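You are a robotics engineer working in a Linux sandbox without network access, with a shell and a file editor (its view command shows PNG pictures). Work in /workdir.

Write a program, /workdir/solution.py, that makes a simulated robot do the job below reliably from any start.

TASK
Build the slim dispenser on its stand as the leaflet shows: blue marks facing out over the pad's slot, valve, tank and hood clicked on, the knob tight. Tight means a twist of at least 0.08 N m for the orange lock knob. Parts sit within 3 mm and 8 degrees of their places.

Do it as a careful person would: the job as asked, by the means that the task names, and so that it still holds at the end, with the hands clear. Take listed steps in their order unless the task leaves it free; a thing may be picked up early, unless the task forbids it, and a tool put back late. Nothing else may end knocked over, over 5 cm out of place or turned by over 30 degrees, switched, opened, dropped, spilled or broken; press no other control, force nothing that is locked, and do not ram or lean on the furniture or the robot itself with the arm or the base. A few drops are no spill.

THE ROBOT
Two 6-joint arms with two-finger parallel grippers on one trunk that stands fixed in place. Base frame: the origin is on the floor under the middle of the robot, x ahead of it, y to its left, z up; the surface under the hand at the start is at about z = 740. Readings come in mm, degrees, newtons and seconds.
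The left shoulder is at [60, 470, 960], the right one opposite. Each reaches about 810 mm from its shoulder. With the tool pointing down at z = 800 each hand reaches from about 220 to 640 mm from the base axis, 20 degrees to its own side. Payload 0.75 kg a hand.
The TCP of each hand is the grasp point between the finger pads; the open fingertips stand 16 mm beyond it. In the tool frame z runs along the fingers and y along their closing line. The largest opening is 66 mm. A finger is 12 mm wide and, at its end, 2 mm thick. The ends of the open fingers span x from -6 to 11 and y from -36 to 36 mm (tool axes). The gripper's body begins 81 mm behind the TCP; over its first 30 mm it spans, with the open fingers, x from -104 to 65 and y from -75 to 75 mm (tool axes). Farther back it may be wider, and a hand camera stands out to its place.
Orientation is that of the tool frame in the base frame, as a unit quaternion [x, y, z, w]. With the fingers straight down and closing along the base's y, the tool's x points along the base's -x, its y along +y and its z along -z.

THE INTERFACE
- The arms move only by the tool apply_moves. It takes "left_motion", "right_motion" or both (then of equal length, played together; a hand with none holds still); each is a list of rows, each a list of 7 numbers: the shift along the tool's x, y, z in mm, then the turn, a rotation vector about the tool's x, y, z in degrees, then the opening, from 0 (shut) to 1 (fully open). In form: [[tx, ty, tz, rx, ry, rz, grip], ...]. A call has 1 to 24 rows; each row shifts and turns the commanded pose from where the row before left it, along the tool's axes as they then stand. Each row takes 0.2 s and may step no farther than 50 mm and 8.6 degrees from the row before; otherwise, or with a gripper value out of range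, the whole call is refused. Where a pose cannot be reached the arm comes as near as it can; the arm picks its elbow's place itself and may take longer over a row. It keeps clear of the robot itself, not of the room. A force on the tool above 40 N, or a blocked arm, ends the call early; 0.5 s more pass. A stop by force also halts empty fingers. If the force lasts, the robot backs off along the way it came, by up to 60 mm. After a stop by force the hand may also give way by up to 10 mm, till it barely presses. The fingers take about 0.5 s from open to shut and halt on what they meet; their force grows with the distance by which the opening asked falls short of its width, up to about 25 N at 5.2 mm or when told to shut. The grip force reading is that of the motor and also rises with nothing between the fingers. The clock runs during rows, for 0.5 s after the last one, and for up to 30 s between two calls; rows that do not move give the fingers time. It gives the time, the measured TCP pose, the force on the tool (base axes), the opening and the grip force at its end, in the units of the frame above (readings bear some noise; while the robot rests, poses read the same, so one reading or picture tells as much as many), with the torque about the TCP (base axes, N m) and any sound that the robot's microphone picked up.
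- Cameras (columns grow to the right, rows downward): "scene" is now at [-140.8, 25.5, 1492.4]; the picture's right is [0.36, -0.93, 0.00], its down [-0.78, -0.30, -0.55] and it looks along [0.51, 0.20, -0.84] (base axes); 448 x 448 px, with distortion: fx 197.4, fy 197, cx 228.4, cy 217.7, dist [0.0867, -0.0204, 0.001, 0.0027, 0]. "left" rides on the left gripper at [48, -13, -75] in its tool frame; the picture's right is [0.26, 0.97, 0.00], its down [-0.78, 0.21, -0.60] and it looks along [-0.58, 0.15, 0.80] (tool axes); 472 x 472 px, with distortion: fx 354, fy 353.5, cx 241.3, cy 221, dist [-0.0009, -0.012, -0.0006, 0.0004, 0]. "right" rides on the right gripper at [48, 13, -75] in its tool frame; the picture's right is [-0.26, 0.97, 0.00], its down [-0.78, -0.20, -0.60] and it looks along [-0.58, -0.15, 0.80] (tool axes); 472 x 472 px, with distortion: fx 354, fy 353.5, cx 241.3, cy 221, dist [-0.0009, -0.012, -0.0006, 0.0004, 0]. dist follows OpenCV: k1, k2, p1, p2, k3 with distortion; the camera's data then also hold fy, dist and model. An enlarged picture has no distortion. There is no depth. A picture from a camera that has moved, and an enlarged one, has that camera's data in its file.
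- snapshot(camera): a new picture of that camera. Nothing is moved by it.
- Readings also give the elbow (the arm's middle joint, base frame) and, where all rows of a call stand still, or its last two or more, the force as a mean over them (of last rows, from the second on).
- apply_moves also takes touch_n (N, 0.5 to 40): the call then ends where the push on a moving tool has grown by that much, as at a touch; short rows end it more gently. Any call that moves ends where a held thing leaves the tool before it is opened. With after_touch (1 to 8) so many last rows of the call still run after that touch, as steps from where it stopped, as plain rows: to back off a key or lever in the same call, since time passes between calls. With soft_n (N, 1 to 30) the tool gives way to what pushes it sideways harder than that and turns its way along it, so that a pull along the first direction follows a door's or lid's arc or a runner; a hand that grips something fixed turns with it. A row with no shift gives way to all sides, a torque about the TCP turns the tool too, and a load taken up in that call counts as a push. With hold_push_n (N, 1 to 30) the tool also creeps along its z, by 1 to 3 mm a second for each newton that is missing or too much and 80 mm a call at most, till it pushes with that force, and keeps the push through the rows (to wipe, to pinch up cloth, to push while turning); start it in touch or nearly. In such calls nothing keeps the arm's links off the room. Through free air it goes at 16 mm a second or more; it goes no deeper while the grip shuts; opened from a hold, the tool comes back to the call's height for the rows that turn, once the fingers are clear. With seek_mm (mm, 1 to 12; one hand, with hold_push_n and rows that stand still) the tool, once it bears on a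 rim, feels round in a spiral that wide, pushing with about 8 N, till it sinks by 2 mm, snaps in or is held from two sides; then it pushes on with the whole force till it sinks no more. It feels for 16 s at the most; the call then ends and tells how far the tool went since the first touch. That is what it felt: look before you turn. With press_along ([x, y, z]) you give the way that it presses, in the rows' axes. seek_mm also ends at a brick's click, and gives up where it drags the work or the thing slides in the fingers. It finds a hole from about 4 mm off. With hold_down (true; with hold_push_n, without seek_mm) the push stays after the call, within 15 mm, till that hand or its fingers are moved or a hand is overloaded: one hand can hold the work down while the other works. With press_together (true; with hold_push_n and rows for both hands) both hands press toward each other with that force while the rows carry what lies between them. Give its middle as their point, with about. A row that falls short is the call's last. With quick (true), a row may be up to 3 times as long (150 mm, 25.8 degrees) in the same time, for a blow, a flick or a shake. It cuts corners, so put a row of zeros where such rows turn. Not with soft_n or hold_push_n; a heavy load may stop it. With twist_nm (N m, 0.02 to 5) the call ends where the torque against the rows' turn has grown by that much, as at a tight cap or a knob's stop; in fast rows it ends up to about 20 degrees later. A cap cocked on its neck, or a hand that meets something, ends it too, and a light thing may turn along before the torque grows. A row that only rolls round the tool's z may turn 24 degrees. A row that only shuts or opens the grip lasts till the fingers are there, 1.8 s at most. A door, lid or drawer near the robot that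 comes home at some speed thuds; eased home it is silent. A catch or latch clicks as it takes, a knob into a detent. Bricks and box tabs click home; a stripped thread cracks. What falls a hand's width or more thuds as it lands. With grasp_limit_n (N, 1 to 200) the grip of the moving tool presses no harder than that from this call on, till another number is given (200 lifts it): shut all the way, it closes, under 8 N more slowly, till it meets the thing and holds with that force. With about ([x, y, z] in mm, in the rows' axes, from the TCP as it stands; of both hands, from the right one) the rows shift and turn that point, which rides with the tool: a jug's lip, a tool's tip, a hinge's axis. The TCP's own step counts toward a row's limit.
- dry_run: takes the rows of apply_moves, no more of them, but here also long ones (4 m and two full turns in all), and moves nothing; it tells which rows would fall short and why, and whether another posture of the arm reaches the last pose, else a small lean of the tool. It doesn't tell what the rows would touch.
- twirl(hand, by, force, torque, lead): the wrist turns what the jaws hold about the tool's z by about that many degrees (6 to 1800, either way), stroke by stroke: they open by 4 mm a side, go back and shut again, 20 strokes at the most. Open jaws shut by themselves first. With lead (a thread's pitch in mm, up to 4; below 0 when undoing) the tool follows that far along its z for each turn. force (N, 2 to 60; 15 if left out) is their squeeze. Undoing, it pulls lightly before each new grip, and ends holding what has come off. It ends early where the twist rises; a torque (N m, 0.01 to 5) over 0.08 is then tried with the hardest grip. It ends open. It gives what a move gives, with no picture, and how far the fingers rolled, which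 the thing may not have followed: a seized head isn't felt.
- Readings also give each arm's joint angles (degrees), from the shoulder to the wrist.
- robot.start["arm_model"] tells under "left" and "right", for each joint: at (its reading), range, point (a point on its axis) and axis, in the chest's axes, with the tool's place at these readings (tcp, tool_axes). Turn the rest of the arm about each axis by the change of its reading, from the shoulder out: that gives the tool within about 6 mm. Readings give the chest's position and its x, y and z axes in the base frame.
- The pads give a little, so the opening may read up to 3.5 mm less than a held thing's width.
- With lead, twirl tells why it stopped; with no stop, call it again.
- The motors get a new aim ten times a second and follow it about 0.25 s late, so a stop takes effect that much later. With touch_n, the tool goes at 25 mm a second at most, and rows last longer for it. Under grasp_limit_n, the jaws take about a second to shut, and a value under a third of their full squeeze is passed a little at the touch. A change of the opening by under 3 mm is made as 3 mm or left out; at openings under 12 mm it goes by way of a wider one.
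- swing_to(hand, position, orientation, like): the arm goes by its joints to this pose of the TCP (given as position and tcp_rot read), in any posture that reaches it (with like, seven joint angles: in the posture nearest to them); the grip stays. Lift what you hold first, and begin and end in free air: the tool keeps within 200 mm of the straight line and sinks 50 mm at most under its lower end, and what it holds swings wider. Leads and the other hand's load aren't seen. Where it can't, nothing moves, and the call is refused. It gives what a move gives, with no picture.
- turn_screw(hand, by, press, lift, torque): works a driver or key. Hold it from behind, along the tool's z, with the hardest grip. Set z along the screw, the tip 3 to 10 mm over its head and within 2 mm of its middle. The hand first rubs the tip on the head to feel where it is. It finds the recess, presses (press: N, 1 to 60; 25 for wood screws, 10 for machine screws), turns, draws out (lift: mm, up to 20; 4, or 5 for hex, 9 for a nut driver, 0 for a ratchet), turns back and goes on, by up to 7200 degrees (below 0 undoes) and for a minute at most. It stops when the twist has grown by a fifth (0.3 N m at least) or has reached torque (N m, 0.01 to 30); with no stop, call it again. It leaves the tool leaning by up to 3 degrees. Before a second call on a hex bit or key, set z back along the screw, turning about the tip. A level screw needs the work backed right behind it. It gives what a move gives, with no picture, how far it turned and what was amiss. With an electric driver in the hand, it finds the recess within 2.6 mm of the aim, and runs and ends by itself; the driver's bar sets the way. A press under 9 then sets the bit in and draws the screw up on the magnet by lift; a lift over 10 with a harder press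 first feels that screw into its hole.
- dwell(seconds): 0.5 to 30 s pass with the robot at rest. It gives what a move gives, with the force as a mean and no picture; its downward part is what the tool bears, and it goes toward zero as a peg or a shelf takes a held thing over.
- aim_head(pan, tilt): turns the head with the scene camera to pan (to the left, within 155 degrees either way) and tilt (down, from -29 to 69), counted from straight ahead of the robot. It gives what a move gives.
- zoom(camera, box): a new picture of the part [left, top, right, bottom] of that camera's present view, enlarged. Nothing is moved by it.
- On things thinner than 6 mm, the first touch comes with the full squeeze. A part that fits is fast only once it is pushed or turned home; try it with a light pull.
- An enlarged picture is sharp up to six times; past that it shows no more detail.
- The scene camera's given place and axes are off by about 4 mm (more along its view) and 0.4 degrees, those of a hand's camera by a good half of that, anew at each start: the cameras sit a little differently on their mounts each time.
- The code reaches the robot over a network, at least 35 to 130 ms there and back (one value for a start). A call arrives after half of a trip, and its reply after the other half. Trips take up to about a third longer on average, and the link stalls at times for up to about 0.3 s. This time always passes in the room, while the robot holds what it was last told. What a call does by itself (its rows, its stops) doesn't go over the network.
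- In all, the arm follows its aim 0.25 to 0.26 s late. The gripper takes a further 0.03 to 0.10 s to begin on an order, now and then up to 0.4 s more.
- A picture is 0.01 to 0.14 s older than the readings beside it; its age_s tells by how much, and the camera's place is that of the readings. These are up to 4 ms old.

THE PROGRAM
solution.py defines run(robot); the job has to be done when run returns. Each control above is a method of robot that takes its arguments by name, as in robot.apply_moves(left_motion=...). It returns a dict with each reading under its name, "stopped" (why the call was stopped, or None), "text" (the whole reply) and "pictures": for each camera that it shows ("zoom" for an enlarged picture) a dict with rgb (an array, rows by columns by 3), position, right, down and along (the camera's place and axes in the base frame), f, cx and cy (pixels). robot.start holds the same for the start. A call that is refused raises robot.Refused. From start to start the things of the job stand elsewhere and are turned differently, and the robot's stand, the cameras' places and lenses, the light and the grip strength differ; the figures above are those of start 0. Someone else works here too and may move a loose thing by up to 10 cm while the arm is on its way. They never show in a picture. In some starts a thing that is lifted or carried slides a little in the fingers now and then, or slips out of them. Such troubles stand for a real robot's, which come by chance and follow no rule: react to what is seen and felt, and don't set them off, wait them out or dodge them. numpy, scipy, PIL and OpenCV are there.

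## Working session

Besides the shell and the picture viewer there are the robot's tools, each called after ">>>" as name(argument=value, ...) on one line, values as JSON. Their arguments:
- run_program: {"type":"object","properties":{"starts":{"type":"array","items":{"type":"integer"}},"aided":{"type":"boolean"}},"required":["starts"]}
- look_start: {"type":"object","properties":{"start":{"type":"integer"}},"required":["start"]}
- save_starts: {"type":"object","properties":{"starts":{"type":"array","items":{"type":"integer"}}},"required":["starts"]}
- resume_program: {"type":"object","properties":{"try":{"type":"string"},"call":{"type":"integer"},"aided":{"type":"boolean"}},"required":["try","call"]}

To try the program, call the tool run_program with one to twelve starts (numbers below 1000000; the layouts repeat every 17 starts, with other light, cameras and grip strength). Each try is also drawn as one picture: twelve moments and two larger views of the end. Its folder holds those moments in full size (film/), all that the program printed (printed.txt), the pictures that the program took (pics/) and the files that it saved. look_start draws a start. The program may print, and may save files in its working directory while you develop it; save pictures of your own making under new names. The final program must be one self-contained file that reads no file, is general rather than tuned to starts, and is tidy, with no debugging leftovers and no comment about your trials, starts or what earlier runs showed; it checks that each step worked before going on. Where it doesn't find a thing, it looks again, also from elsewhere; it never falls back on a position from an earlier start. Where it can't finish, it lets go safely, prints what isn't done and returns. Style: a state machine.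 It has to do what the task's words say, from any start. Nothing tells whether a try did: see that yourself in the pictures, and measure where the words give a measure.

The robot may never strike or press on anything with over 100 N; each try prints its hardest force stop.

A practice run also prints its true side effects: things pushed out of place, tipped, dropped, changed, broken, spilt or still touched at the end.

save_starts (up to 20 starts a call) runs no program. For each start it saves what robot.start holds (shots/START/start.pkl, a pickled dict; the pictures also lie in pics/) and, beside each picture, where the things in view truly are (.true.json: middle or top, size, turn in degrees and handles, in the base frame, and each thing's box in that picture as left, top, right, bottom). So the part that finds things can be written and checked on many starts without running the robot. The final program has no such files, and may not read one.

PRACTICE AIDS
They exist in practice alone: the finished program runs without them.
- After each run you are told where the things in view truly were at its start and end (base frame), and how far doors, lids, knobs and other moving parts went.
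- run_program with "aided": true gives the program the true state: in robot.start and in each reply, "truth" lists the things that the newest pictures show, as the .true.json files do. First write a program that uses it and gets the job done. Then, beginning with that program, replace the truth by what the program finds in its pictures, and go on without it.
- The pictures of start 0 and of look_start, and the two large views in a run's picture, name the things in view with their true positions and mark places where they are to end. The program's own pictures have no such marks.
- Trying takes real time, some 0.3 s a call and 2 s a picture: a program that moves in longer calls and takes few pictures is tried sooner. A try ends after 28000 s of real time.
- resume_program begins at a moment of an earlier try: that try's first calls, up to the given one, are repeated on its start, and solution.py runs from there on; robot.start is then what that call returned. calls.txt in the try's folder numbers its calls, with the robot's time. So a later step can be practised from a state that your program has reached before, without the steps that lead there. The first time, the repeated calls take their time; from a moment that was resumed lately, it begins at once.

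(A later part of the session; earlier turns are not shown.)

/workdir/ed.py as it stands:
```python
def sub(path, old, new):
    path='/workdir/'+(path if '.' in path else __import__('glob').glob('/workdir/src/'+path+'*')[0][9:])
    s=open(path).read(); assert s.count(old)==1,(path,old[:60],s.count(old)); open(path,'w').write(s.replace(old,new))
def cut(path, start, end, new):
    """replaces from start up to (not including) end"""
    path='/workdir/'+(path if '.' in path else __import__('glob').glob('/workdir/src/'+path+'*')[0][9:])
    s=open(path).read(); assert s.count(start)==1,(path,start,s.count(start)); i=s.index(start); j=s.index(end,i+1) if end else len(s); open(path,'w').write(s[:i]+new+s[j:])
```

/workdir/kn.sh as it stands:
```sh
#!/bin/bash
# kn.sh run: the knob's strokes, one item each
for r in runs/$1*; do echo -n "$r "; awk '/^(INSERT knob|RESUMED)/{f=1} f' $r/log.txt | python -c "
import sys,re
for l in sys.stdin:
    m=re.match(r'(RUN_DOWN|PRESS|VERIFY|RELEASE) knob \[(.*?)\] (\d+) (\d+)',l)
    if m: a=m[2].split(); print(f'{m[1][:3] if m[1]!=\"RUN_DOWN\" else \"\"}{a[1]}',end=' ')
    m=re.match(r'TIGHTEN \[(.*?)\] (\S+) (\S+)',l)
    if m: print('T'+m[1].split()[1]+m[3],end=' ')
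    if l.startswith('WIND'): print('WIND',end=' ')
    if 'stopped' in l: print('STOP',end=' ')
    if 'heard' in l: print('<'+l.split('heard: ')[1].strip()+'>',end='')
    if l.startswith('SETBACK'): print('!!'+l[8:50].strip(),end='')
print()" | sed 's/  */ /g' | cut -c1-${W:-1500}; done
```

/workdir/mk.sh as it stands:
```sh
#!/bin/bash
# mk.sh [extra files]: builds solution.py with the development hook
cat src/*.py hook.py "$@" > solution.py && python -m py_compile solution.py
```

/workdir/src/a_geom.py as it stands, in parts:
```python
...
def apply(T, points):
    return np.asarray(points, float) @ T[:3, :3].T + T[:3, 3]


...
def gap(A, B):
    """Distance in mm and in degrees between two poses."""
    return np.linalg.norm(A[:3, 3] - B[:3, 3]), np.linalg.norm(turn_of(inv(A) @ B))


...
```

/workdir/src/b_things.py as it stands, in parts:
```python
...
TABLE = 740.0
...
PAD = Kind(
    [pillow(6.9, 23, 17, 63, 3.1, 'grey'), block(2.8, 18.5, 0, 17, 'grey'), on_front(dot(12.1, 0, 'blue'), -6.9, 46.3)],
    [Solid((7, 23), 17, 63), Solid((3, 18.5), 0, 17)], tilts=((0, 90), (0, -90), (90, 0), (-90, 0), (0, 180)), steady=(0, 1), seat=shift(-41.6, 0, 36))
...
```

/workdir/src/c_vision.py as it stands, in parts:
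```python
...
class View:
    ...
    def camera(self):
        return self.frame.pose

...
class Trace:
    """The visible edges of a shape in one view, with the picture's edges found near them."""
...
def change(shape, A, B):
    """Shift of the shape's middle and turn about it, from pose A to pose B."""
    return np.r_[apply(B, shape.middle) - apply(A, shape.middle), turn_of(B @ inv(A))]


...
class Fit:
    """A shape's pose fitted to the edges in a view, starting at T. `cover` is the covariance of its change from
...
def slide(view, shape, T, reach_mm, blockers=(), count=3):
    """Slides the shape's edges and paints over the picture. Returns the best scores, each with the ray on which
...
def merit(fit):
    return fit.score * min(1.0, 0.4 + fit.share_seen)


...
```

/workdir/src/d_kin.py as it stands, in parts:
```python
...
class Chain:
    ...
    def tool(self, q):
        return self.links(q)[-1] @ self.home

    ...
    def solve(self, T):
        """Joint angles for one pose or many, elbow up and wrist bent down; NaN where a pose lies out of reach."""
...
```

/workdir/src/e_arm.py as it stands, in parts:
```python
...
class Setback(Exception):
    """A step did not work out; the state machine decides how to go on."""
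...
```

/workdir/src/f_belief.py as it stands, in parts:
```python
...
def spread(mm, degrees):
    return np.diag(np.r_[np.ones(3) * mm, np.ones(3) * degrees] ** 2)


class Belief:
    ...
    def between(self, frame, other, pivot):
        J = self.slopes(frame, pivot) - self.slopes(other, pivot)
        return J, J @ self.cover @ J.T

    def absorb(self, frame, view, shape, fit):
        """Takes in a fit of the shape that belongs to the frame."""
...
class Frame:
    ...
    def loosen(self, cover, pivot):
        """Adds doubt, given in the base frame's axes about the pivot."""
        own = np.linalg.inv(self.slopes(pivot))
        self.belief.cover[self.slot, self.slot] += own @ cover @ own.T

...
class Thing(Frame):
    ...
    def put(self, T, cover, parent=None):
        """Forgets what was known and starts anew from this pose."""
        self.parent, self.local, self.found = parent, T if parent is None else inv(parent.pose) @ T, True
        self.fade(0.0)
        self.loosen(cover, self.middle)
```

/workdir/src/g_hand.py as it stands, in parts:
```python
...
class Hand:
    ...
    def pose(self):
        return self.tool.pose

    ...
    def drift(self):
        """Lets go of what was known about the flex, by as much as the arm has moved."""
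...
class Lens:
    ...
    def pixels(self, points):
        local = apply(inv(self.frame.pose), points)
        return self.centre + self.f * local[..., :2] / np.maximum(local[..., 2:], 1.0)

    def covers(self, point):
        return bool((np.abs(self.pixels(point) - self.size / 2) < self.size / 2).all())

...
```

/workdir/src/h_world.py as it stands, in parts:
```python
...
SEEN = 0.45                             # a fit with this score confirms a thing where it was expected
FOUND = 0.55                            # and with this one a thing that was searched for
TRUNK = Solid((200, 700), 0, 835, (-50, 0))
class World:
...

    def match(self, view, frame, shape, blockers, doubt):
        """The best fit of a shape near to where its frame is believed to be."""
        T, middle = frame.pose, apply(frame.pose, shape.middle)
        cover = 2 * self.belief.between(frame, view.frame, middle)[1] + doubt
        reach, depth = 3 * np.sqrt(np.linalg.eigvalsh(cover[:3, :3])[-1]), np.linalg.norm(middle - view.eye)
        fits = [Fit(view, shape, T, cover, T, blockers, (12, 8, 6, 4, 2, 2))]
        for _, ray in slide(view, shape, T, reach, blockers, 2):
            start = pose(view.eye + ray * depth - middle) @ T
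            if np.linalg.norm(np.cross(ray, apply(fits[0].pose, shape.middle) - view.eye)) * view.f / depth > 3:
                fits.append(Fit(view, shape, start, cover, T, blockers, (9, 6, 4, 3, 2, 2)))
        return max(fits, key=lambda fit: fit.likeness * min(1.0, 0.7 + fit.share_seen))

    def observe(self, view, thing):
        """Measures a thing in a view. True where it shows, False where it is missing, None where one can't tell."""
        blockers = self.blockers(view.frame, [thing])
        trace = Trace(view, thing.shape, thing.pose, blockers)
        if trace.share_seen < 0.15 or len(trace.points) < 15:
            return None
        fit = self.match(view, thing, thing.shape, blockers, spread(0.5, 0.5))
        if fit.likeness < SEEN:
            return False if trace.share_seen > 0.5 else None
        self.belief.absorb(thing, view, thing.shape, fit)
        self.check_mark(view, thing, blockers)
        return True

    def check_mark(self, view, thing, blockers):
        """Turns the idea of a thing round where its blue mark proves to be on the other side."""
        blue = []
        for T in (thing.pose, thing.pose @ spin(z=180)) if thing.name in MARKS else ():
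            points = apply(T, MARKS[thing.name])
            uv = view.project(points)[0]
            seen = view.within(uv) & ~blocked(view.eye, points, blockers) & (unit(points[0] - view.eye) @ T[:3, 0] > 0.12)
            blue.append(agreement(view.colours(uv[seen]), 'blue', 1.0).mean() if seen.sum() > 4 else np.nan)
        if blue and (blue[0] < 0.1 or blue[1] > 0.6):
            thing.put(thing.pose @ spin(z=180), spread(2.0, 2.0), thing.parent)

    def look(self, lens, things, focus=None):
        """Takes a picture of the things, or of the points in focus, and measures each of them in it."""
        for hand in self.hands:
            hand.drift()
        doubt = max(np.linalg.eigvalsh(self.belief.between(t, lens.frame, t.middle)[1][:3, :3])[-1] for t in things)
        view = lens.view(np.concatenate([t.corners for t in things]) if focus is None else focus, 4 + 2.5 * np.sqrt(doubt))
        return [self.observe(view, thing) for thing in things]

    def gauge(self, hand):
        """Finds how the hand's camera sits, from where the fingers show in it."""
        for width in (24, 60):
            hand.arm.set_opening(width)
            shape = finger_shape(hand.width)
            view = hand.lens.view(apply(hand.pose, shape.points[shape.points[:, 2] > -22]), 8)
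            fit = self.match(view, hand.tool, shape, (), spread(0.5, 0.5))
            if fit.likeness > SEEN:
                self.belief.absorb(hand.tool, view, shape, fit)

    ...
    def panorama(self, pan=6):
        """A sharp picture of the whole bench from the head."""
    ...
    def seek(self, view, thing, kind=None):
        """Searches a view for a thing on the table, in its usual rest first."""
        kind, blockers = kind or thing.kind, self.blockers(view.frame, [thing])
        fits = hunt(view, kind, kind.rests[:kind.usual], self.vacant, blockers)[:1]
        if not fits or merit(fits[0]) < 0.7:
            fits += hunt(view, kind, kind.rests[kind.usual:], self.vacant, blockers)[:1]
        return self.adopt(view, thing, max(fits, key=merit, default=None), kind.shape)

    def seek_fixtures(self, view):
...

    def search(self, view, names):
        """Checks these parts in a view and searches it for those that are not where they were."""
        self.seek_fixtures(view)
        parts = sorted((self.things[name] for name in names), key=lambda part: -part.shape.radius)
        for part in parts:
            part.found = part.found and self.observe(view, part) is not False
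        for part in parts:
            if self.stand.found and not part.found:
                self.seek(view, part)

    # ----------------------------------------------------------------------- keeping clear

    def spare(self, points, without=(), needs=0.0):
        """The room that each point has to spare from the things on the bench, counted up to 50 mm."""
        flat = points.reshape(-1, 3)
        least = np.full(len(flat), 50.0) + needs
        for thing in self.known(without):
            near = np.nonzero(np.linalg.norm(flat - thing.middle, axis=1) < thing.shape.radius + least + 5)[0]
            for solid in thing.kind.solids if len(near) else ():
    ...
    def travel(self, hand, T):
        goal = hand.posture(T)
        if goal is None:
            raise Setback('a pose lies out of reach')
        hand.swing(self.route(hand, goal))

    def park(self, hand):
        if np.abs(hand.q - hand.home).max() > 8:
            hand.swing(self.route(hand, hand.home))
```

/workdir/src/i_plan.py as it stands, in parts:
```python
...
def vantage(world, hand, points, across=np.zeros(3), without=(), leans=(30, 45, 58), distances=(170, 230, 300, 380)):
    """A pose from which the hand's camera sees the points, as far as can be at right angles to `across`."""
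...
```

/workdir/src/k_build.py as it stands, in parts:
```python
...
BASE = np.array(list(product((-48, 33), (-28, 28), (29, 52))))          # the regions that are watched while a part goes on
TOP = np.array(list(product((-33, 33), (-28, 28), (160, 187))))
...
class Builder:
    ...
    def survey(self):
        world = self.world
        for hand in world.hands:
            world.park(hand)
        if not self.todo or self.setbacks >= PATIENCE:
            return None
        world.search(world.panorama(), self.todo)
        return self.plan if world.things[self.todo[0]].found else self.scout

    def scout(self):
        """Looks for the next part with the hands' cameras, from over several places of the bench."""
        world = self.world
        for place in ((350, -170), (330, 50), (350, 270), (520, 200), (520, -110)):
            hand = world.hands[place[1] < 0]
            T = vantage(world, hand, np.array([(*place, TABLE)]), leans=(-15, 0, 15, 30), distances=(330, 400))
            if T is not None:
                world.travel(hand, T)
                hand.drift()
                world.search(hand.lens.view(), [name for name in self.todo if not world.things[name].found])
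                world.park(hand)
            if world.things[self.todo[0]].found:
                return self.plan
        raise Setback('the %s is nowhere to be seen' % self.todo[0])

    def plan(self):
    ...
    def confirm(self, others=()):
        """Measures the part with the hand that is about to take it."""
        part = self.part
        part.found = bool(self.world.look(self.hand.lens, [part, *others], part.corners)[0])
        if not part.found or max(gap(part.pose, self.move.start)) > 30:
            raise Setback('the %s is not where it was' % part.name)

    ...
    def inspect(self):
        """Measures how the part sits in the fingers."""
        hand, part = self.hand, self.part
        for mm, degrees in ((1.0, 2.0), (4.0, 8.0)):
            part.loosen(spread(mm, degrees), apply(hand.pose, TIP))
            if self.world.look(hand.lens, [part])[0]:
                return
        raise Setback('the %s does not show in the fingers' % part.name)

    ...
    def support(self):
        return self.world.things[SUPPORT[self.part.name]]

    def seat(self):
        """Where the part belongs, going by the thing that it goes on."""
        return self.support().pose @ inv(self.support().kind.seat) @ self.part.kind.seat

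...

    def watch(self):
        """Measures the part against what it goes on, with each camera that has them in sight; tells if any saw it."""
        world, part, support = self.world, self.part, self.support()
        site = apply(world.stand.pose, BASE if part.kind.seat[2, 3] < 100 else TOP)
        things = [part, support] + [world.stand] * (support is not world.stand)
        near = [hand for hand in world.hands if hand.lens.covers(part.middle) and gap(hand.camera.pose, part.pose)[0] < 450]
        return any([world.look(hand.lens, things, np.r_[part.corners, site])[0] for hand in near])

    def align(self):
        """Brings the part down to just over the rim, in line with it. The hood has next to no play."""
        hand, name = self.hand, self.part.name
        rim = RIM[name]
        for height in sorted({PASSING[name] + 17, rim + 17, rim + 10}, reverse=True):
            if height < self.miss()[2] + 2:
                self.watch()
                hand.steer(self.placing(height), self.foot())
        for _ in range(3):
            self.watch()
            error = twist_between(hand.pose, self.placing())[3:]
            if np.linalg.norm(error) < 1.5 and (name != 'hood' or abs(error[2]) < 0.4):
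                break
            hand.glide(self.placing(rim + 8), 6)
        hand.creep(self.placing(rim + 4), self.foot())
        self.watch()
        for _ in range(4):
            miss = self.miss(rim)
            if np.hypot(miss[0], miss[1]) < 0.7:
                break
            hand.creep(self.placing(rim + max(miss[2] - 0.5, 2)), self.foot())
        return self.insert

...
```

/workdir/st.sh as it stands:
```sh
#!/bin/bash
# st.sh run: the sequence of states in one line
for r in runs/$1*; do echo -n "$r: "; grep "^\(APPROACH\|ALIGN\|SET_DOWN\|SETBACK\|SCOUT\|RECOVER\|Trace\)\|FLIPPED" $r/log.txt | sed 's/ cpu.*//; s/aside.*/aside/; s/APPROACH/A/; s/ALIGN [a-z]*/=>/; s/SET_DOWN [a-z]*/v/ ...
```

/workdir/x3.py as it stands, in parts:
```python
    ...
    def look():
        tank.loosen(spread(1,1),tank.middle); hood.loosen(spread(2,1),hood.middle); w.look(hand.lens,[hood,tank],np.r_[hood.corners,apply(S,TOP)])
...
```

View /tmp/a.png

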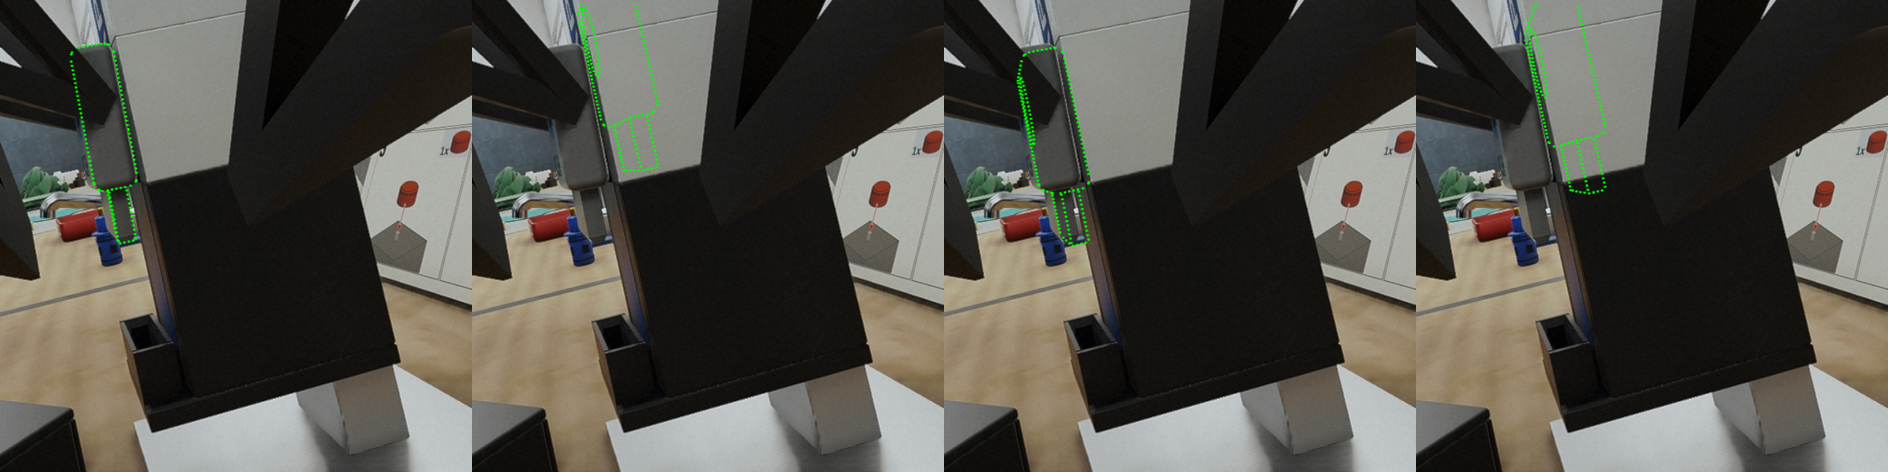

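```bash
cd /workdir && python - <<'EOF'
from ed import *
cut('h', "    def match(self", "    def check_mark", '''    def match(self, view, frame, shape, blockers, doubt):
        """The best fit of a shape near to where its frame is believed to be. It counts in its favour that much of
        the shape shows, and against it that it lies far off."""
        T, middle = frame.pose, apply(frame.pose, shape.middle)
        cover = 2 * self.belief.between(frame, view.frame, middle)[1] + doubt
        reach, depth = 3 * np.sqrt(np.linalg.eigvalsh(cover[:3, :3])[-1]), np.linalg.norm(middle - view.eye)
        fits = [Fit(view, shape, T, cover, T, blockers, (12, 8, 6, 4, 2, 2))]
        for _, ray in slide(view, shape, T, reach, blockers, 3):
            start = pose(view.eye + ray * depth - middle) @ T
            if np.linalg.norm(np.cross(ray, apply(fits[0].pose, shape.middle) - view.eye)) * view.f / depth > 3:
                fits.append(Fit(view, shape, start, cover, T, blockers, (9, 6, 4, 3, 2, 2)))

        def evidence(fit):
            step = change(shape, T, fit.pose)
            return (fit.likeness - 0.3) * np.sqrt(fit.share_seen + 0.01) - 0.004 * step @ np.linalg.solve(cover, step)

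        return max(fits, key=evidence)

    def observe(self, view, thing):
        """Measures a thing in a view. True where it shows, False where it is missing, None where one can't tell."""
        blockers = self.blockers(view.frame, [thing])
        trace = Trace(view, thing.shape, thing.pose, blockers)
        if trace.share_seen < 0.15 or len(trace.points) < 15:
            return None
        fit = self.match(view, thing, thing.shape, blockers, spread(0.5, 0.5))
        if fit.likeness < SEEN + 0.11 * (thing.name not in FAINT) or fit.share_seen < 0.12:
            return False if trace.share_seen > 0.5 else None
        self.belief.absorb(thing, view, thing.shape, fit)
        self.check_mark(view, thing, blockers)
        return True

''')
sub('h', "FOUND = 0.55 ", "FAINT = ('nozzle', 'tank', 'hood', 'rack', 'holder')    # things with clearer edges than these have to score higher\nFOUND = 0.55 ")
cut('h', "    def look(self", "    def gauge", '''    def look(self, lens, things, focus=None):
        """Takes a picture of the things, or of the points in focus, and measures them in it, the best seen first."""
        for hand in self.hands:
            hand.drift()
        doubt = max(np.linalg.eigvalsh(self.belief.between(t, lens.frame, t.middle)[1][:3, :3])[-1] for t in things)
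        view = lens.view(np.concatenate([t.corners for t in things]) if focus is None else focus, 4 + 2.5 * np.sqrt(doubt))
        shown = {t: len(Trace(view, t.shape, t.pose, self.blockers(view.frame, [t]), 8.0).points) for t in things}
        seen = {thing: self.observe(view, thing) for thing in sorted(things, key=shown.get, reverse=True)}
        return seen[things[0]]

''')
sub('k', "bool(self.world.look(self.hand.lens, [part, *others], part.corners)[0])", "bool(self.world.look(self.hand.lens, [part, *others], part.corners))")
sub('k', "if self.world.look(hand.lens, [part])[0]:", "if self.world.look(hand.lens, [part]):")
cut('k', "    def watch(self):", "    def align(self):", '''    def watch(self):
        """Measures the part against what it goes on, with each camera that has them in sight; tells if any saw it.
        Where a camera misses a held part, the arms are not where they seem, and it looks again with more doubt."""
        world, part = self.world, self.part
        site = np.r_[part.corners, apply(world.stand.pose, BASE if part.kind.seat[2, 3] < 100 else TOP)]
        things = list(dict.fromkeys([part, self.support(), world.stand] + [world.things['tank']] * (part.kind is PAD)))
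        seen = []
        for hand in world.hands:
            if hand.lens.covers(part.corners) and gap(hand.camera.pose, part.pose)[0] < 450:
                seen.append(world.look(hand.lens, things, site))
                if seen[-1] is False and self.hand.held is part:
                    self.hand.tool.loosen(spread(5.0, 1.0), part.middle)
                    seen.append(world.look(hand.lens, things, site))
        return any(seen)

''')
sub('g', '''    def covers(self, point):
        return bool((np.abs(self.pixels(point) - self.size / 2) < self.size / 2).all())''', '''    def covers(self, points):
        return (np.abs(self.pixels(points) - self.size / 2) < self.size / 2).all(-1).mean() > 0.2''')
cut('h', "    def search(self", "    # ----------------------------------------------------------------------- keeping clear", '''    def seek_on_seat(self, view, part):
        part.put(self.stand.pose @ part.kind.seat, spread(2.5, 2.0), self.stand)
        fit = self.match(view, part, part.shape, self.blockers(view.frame, [part]), spread(0.5, 0.5))
        part.found = merit(fit) > FOUND
        if part.found:
            self.belief.absorb(part, view, part.shape, fit)
        return part.found

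    def search(self, view, names, due=None):
        """Checks these parts in a view and searches it for those that are not where they were. The one that is due
        may also be on its seat."""
        self.seek_fixtures(view)
        parts = sorted((self.things[name] for name in names), key=lambda part: -part.shape.radius)
        for part in parts:
            part.found = part.found and self.observe(view, part) is not False
        for part in parts:
            if self.stand.found and not part.found and not (part is due and self.seek_on_seat(view, part)):
                self.seek(view, part)

''')
sub('k', "world.search(world.panorama(), self.todo)", "world.search(world.panorama(), self.todo, self.part if self.part and self.part.name == self.todo[0] else None)")
sub('k', '''        for place in ((350, -170), (330, 50), (350, 270), (520, 200), (520, -110)):
            hand = world.hands[place[1] < 0]
            T = vantage(world, hand, np.array([(*place, TABLE)]), leans=(-15, 0, 15, 30), distances=(330, 400))
            if T is not None:
                world.travel(hand, T)
                hand.drift()
                world.search(hand.lens.view(), [name for name in self.todo if not world.things[name].found])
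                world.park(hand)
            if world.things[self.todo[0]].found:
                return self.plan
        raise Setback('the %s is nowhere to be seen' % self.todo[0])
''', '''        due = world.things[self.todo[0]]
        places = [(x, y, TABLE) for x, y in ((350, -170), (330, 50), (350, 270), (520, 200), (520, -110))]
        for place in [apply(world.stand.pose @ due.kind.seat, due.shape.middle)] * world.stand.found + places:
            hand = world.hands[int(place[1] < 0)]
            T = vantage(world, hand, np.array([place]), leans=(-15, 0, 15, 30), distances=(330, 400))
            if T is not None:
                world.travel(hand, T)
                hand.drift()
                world.search(hand.lens.view(), [name for name in self.todo if not world.things[name].found], due)
                world.park(hand)
            if due.found:
                return self.plan
        raise Setback('the %s is nowhere to be seen' % due.name)
''')
sub('k', '''        """Looks for the next part with the hands' cameras, from over several places of the bench."""''', '''        """Looks for the next part with the hands' cameras, on its seat and from over several places of the bench."""''')
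EOF
grep -n "look(" src/*.py; ls runs/037_start9/ck | grep -A1 -B1 press; echo "RESUME=('037_start9',284)" > x7.py; ./mk.sh x7.py
```

```text
src/h_world.py:74:    def look(self, lens, things, focus=None):
src/k_build.py:100:        part.found = bool(self.world.look(self.hand.lens, [part, *others], part.corners))
src/k_build.py:137:            if self.world.look(hand.lens, [part]):
src/k_build.py:205:                seen.append(world.look(hand.lens, things, site))
src/k_build.py:208:                    seen.append(world.look(hand.lens, things, site))
0283_verify_tank.pkl
0284_press_tank.pkl
0287_recover_tank.pkl
```

>>> resume_program(try="037_start9", call=284, aided=true)

```text
start 9: the program ran to its end; ended at 850 s after 510 calls; force stops 0; side effects: none; picture: runs/038_start9/film.png
truly, at the start (base frame, mm): white nozzle middle [439.0, -43.0, 760.0], turned -172.0 degrees; blue pump middle [375.0, -150.0, 784.0], turned -90.0 degrees; grey push pad middle [485.0, -105.0, 775.0], turned -90.0 degrees; yellow strainer middle [313.0, -133.0, 758.0], turned -160.0 degrees; red valve middle [375.0, -200.0, 776.0], turned -90.0 degrees; dispenser tank body middle [320.0, 21.0, 768.0], turned -67.0 degrees; tank hood middle [427.0, 175.0, 757.0], turned 107.0 degrees; orange lock knob middle [347.0, 181.0, 747.0], turned 20.0 degrees; dispenser leaflet middle [654.0, -47.0, 873.0], turned -88.0 degrees
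truly, at the end (base frame, mm): white nozzle middle [470.0, 39.0, 782.0], turned 180.0 degrees; blue pump middle [542.0, 71.0, 754.0], turned 179.0 degrees; grey push pad middle [428.0, 40.0, 807.0], turned -89.0 degrees; yellow strainer middle [331.0, 90.0, 758.0], turned -51.0 degrees; dispenser tank body middle [522.0, 170.0, 773.0], turned -4.0 degrees; tank hood middle [426.0, 177.0, 757.0], turned 107.0 degrees; orange lock knob middle [347.0, 181.0, 747.0], turned 20.0 degrees; blue cartridge middle [450.0, 520.0, 772.0], turned -90.0 degrees; chrome push cap middle [490.0, 690.0, 861.0], turned -90.0 degrees
truly, parts that move: light switch rocker turns from -7 (shut) to 7 (open) degrees: 7 at the start, 7 to 7 on the way, 7 at the end
Not fitted: strainer, hood, knob; the strainer does not show in the fingers.
snaps 2 pops 1 unheard 0 twists [] strokes 0 0
SETBACKS | insert:the strainer does not show in the fingers | insert:the strainer does not show in the fingers | insert:the strainer does not show in the fingers | insert:the strainer does not show in the fingers | insert:the strainer does not show in the fingers | insert:the strainer does not show in the fingers | verify:the strainer is not on its seat | grasp:the strainer is not where it was | insert:the strainer does not show in the fingers | insert:the strainer does not show in the fingers
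```

```bash
cd /workdir; ./st.sh 038 | cut -c1-900; ./kn.sh 038; awk '/^[A-Z_]+ /{st=$1" "$2} /heard/{print st, $0}' runs/038*/log.txt | sed 's/  */ /g; s/\[ /[/g; s/lag\[[^]]*\]//' | cut -c1-130 | head -20
```

```text
runs/038_start9: A pad R 46 45 1.8;=> R 46.3 45 1.5;A strainer R 40.6 45 0.6;=> R 40.5 46 0.4;=> R 40.5 46 0.4;SETBACK the strainer does not show in the fingers;RECOVER;=> R 40.5 47 0.4;SETBACK the strainer does not show in the fingers;RECOVER;=> R 40.5 46 0.4;SETBACK the strainer does not show in the fingers;RECOVER;=> R 40.5 45 0.4;SETBACK the strainer does not show in the fingers;RECOVER;=> R 40.5 45 0.5;SETBACK the strainer does not show in the fingers;RECOVER;=> R 40.5 45 0.4;SETBACK the strainer does not show in the fingers;RECOVER;=> R 40.5 46 0.3;SETBACK the strainer is not on its;RECOVER;A strainer R 40.6 8 2.1;SETBACK the strainer is not where it was;RECOVER;A strainer R 40.6 33 3.4;=> R 40.1 33 1.1;SETBACK the strainer does not show in the fingers;RECOVER;=> R 40.1 41 1.2;SETBACK the strainer does not show in the fingers;RECOVER;v R 40.1 42 4.9 aside;
runs/038_start9 <snap><pop>!!the strainer does not show in the fingers!!the strainer does not show in the fingers!!the strainer does not show in the fingers!!the strainer does not show in the fingers!!the strainer does not show in the fingers!!the strainer does not show in the fingers!!the strainer is not on its seat!!the strainer is not where it was!!the strainer does not show in the fingers!!the strainer does not show in the fingers
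PRESS tank t360 l4 at[469.4 39.8 949.7]  F[0.2 -0.5 20. ] w36.0 heard: snap
INSERT strainer t470 r4 at[454.5 45.4 957. ]  F[-3.2 -4.3 -0.5] w38.8 heard: pop
```

```bash
cd /workdir && awk '/^INSERT strainer/{f=1} f{print} /^CARRY/&&f{n++; if(n>=1) exit}' runs/038_start9/log.txt | grep -v "None" | sed 's/  */ /g; s/\[ /[/g' | cut -c1-165 | tail -52; grep "TRUE.*body" runs/038_start9/log.txt | head
```

```text
 TRUE body(469, 40, 853, 0)
 49 True strainer s=0.78 p=0.93 v=0.67 d=[0.1 0.1 0. 0.2 0. -1.6] seat[-2. 1.4 3. ] [1.9 2.3 70.2] inhand[-0.4 0.1 0.8] [-1.5 -0.2 -1.3]
 50 True tank s=0.75 p=1.00 v=0.44 d=[0.5 0.2 -0.1 -0.4 0.2 0.9] seat[-0.7 0.1 0.6] [0.2 0. -0.4]
 50 True strainer s=0.75 p=0.96 v=0.47 d=[0. 0.1 -0.1 -0.5 -0.1 1.1] seat[-1.9 1.4 2.9] [1.6 2.4 70.8] inhand[-0.4 0.1 0.9] [-1.7 -0.2 -1.9]
 51 True tank s=0.70 p=0.67 v=0.37 d=[0.3 0.5 -0. -0.3 0.1 0.6] seat[-0.5 0.2 0.7] [0.1 0. -0.2]
 51 True strainer s=0.79 p=0.95 v=0.67 d=[-0.1 -0. 0. 0.2 0.1 -0.2] seat[-1.9 1.2 2.9] [1.7 2.3 70.7] inhand[-0.5 0.1 1. ] [-1.8 -0.2 -1.8]
 t481 r4 at[455.5 48.6 954.1] lag[0.6 -0.1 8.7 1.1 -0.5 0.4] F[-2.4 -3.5 -0.7] w38.8 
 t483 r7 at[456.1 50.6 982.7] lag[4.3 -3.6 18.8 1.8 -1.1 0.2] F[-0.6 -1.3 -2.8] w38.8 
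ALIGN strainer right 40.5 46 0.4 seat cpu17 #421
 TRUE body(469, 49, 863, 3)
 52 False tank s=0.17 p=1.00 v=0.55 d=[-0.2 -0.1 -0. -0.2 -0.4 0.2] seat[-0.5 0.2 0.7] [0.1 0. -0.2]
 52 False strainer s=0.55 p=0.97 v=0.79 d=[0.4 -0.5 0.5 -0.1 -0. -0. ] seat[-1.7 3.7 33.5] [1.7 3.3 70.8] inhand[-0.5 0.1 1. ] [-1.8 -0.2 -1.8]
 TRUE body(471, 49, 862, 2)
 53 False tank s=0.21 p=1.00 v=0.55 d=[0.1 -0.2 0.6 0.5 0.1 -0.1] seat[-0.5 0.2 0.7] [0.1 0. -0.2]
 53 True strainer s=0.70 p=0.86 v=0.81 d=[-0.3 5. 2.9 2.7 -0.1 -0.4] seat[-2. 9.3 36.4] [3.8 1.7 70.6] inhand[-0.5 0.1 1. ] [-1.7 -0.2 -1.7]
 54 True strainer s=0.73 p=1.00 v=0.96 d=[0.4 0.2 -0.1 0.3 0. -0.5] seat[-2. 9.3 36.4] [3.9 1.7 70.2] inhand[-0.6 0.1 1.1] [-1.5 -0.3 -1.4]
 t485 r3 at[455.7 45.7 985.2] lag[-2.9 -2. 13.2 1. -0.6 0.6] F[3.7 5.3 0.3] w38.8 
 TRUE valve(519, 61, 759, 91) body(524, 172, 775, 90) hood(426, 177, 757, 0)
 55 False tank s=0.23 p=0.53 v=0.63 d=[-0.5 -0. 0.6 -0.3 -0.1 0.2] seat[-0.5 0.2 0.7] [0.1 0. -0.2]
 55 True strainer s=0.63 p=0.89 v=0.80 d=[-0.2 0.1 -1.5 0. -0.2 -0.2] seat[0.4 2.9 37.8] [0.5 -0.7 70.9] inhand[-0.6 0.1 1.1] [-1.4 -0.3 -1.2]
 TRUE valve(543, 50, 754, 92) body(522, 170, 773, 90)
 56 True strainer s=0.65 p=0.97 v=0.97 d=[-0.8 -0.2 0.1 -0. 0.3 0.1] seat[0.4 2.9 37.8] [0.5 -0.7 70.9] inhand[-0.5 0.1 1. ] [-1.4 -0.2 -1.3]
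 t487 r2 at[452.5 43.1 977.5] lag[-1.2 -2. 13.8 1.3 -0.7 0.3] F[2.3 4.7 0.1] w38.8 
 TRUE valve(541, 51, 754, 90)
 57 False tank s=0.19 p=0.55 v=0.51 d=[-0.6 0.1 0.3 0.1 -0. 0.3] seat[-0.6 0.2 0.7] [0.1 0. -0.2]
 57 False strainer s=0.54 p=0.97 v=0.81 d=[0.1 0.2 -0.1 0.1 0. -0.1] seat[-2.8 -0.1 30.2] [0.3 -0.5 71.1] inhand[-0.5 0.1 1. ] [-1.4 -0.2 -1.3]
 58 False tank s=0.20 p=0.46 v=0.52 d=[-0.5 0. 0.3 0.1 -0.1 0.4] seat[-0.6 0.2 0.7] [0.1 0. -0.2]
 58 True strainer s=0.56 p=0.94 v=0.83 d=[0. 2. 0.4 0.1 -0.9 0. ] seat[-2.5 1.9 30.5] [-0. -1.3 71.2] inhand[-0.5 0.1 1. ] [-1.5 -0.2 -1.3]
 59 True strainer s=0.66 p=0.98 v=0.97 d=[-0.7 -0.2 0.1 -0. 0.2 0. ] seat[-2.5 1.9 30.5] [-0. -1.3 71.2] inhand[-0.4 0.1 0.9] [-1.5 -0.2 -1.3]
 t488 r1 at[454.6 40.9 977.9] lag[3.7 -5.9 12.6 1. -0.6 0.1] F[2.4 5.6 -0.6] w38.8 
INSERT strainer [0.2 30.3 1.4] 2 1 cpu19 #432
 t489 r1 at[454.8 40.9 975.5] lag[3.7 -6. 10.4 1. -0.4 -0.2] F[1.7 4.2 -0.1] w38.8 
 t490 r1 at[455. 41.2 975.9] lag[3.4 -6.4 8.1 0.9 -0.5 -0.2] F[1.5 3.6 0.1] w38.8 
 t491 r1 at[454.6 40.4 973.7] lag[3.5 -6.1 10. 1. -0.4 -0.2] F[2.8 4.7 -0.1] w38.8 
 t492 r1 at[454.9 40.9 972.7] lag[3.4 -6.3 6.6 0.7 -0.4 -0.3] F[1.9 4.1 -0.1] w38.8 
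 t492 r1 at[454.9 40.4 971.7] lag[3.2 -6.1 6.5 0.7 -0.4 -0.3] F[1.4 3.1 0.1] w38.8 
 t493 r1 at[454.7 40.6 970.6] lag[3.4 -6.4 5. 0.6 -0.2 -0.3] F[1.8 3. 1.1] w38.8 
 t494 r1 at[454.9 39.8 968.3] lag[3.2 -5.6 4.7 0.6 -0.2 -0.3] F[1.2 3.5 0.2] w38.8 
 t495 r1 at[455.4 39.9 965.5] lag[2.6 -5.9 0.7 0.2 0. -0.4] F[0.7 1.5 1.4] w38.8 
 t496 r2 at[455.5 39.4 958.2] lag[-4. -1.1 -5.3 -0.3 0.3 0.5] F[0.5 1.1 1.5] w38.8 
 t497 r2 at[453.7 40.4 953.3] lag[-3.6 -1.2 -5.3 -0.2 0.3 0.4] F[1. 1.2 1.1] w38.8 
 t498 r2 at[453.1 39.6 948.8] lag[-3. -0.4 -5.8 -0.2 0.2 0.5] F[1.4 1. 1. ] w38.8 
 t498 r1 at[453.2 40.3 945.9] lag[-3.1 -0.9 -5.6 -0.2 0.3 0.4] F[0.1 -0.6 1.3] w38.8 
 t499 r1 at[453.3 40.5 943.2] lag[-3.2 -1.1 -4.4 -0.1 0.2 0.4] F[0.4 -0.1 0.8] w38.8 
 t501 r4 at[451.2 36.7 930.4] lag[-0.5 -2.4 -4.9 -0.3 0.3 0.4] F[0.1 -1.2 -0.3] w38.8 
SETBACK the strainer does not show in the fingers
RECOVER cpu19 #448
 t506 l21 at[295. 463.1 1051.4] lag[-0.7 2.3 1.2 1.3 0.2 0.8] F[2.1 -0.6 0.8] w36.0 
LIFT cpu19 #449
 t507 r5 at[450.4 35.5 963.2] lag[2.1 -0.4 20.2 1.6 -1.1 -0.1] F[-0.2 -0.3 -1.6] w38.8 
 62 True strainer s=0.74 p=1.00 v=0.77 d=[-1.4 -0.8 0.4 -0.4 0.1 8.1] seat[-6.3 -7.5 16.6] [0.2 -0.3 77.8] inhand[0.4 0.3 -0.5] [-6.9 0.2 -6.8]
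CARRY cpu19 #451
   TRUE  valve(470, 41, 832, 0) body(470, 40, 853, 0) hood(427, 175, 757, 0) knob(347, 181, 747, 0)
   TRUE  body(470, 40, 852, 0)
   TRUE  body(469, 39, 854, 1)
   TRUE  body(469, 40, 853, 1)
   TRUE  body(469, 40, 853, 0)
   TRUE  body(469, 49, 863, 3)
   TRUE  body(471, 49, 862, 2)
   TRUE  valve(519, 61, 759, 91) body(524, 172, 775, 90) hood(426, 177, 757, 0)
   TRUE  valve(543, 50, 754, 92) body(522, 170, 773, 90)
```

```bash
cd /workdir && wc -l src/*.py
```

```text
   229 src/a_geom.py
   162 src/b_things.py
   312 src/c_vision.py
    71 src/d_kin.py
   166 src/e_arm.py
   135 src/f_belief.py
   179 src/g_hand.py
   247 src/h_world.py
   219 src/i_plan.py
   428 src/k_build.py
  2148 total
```

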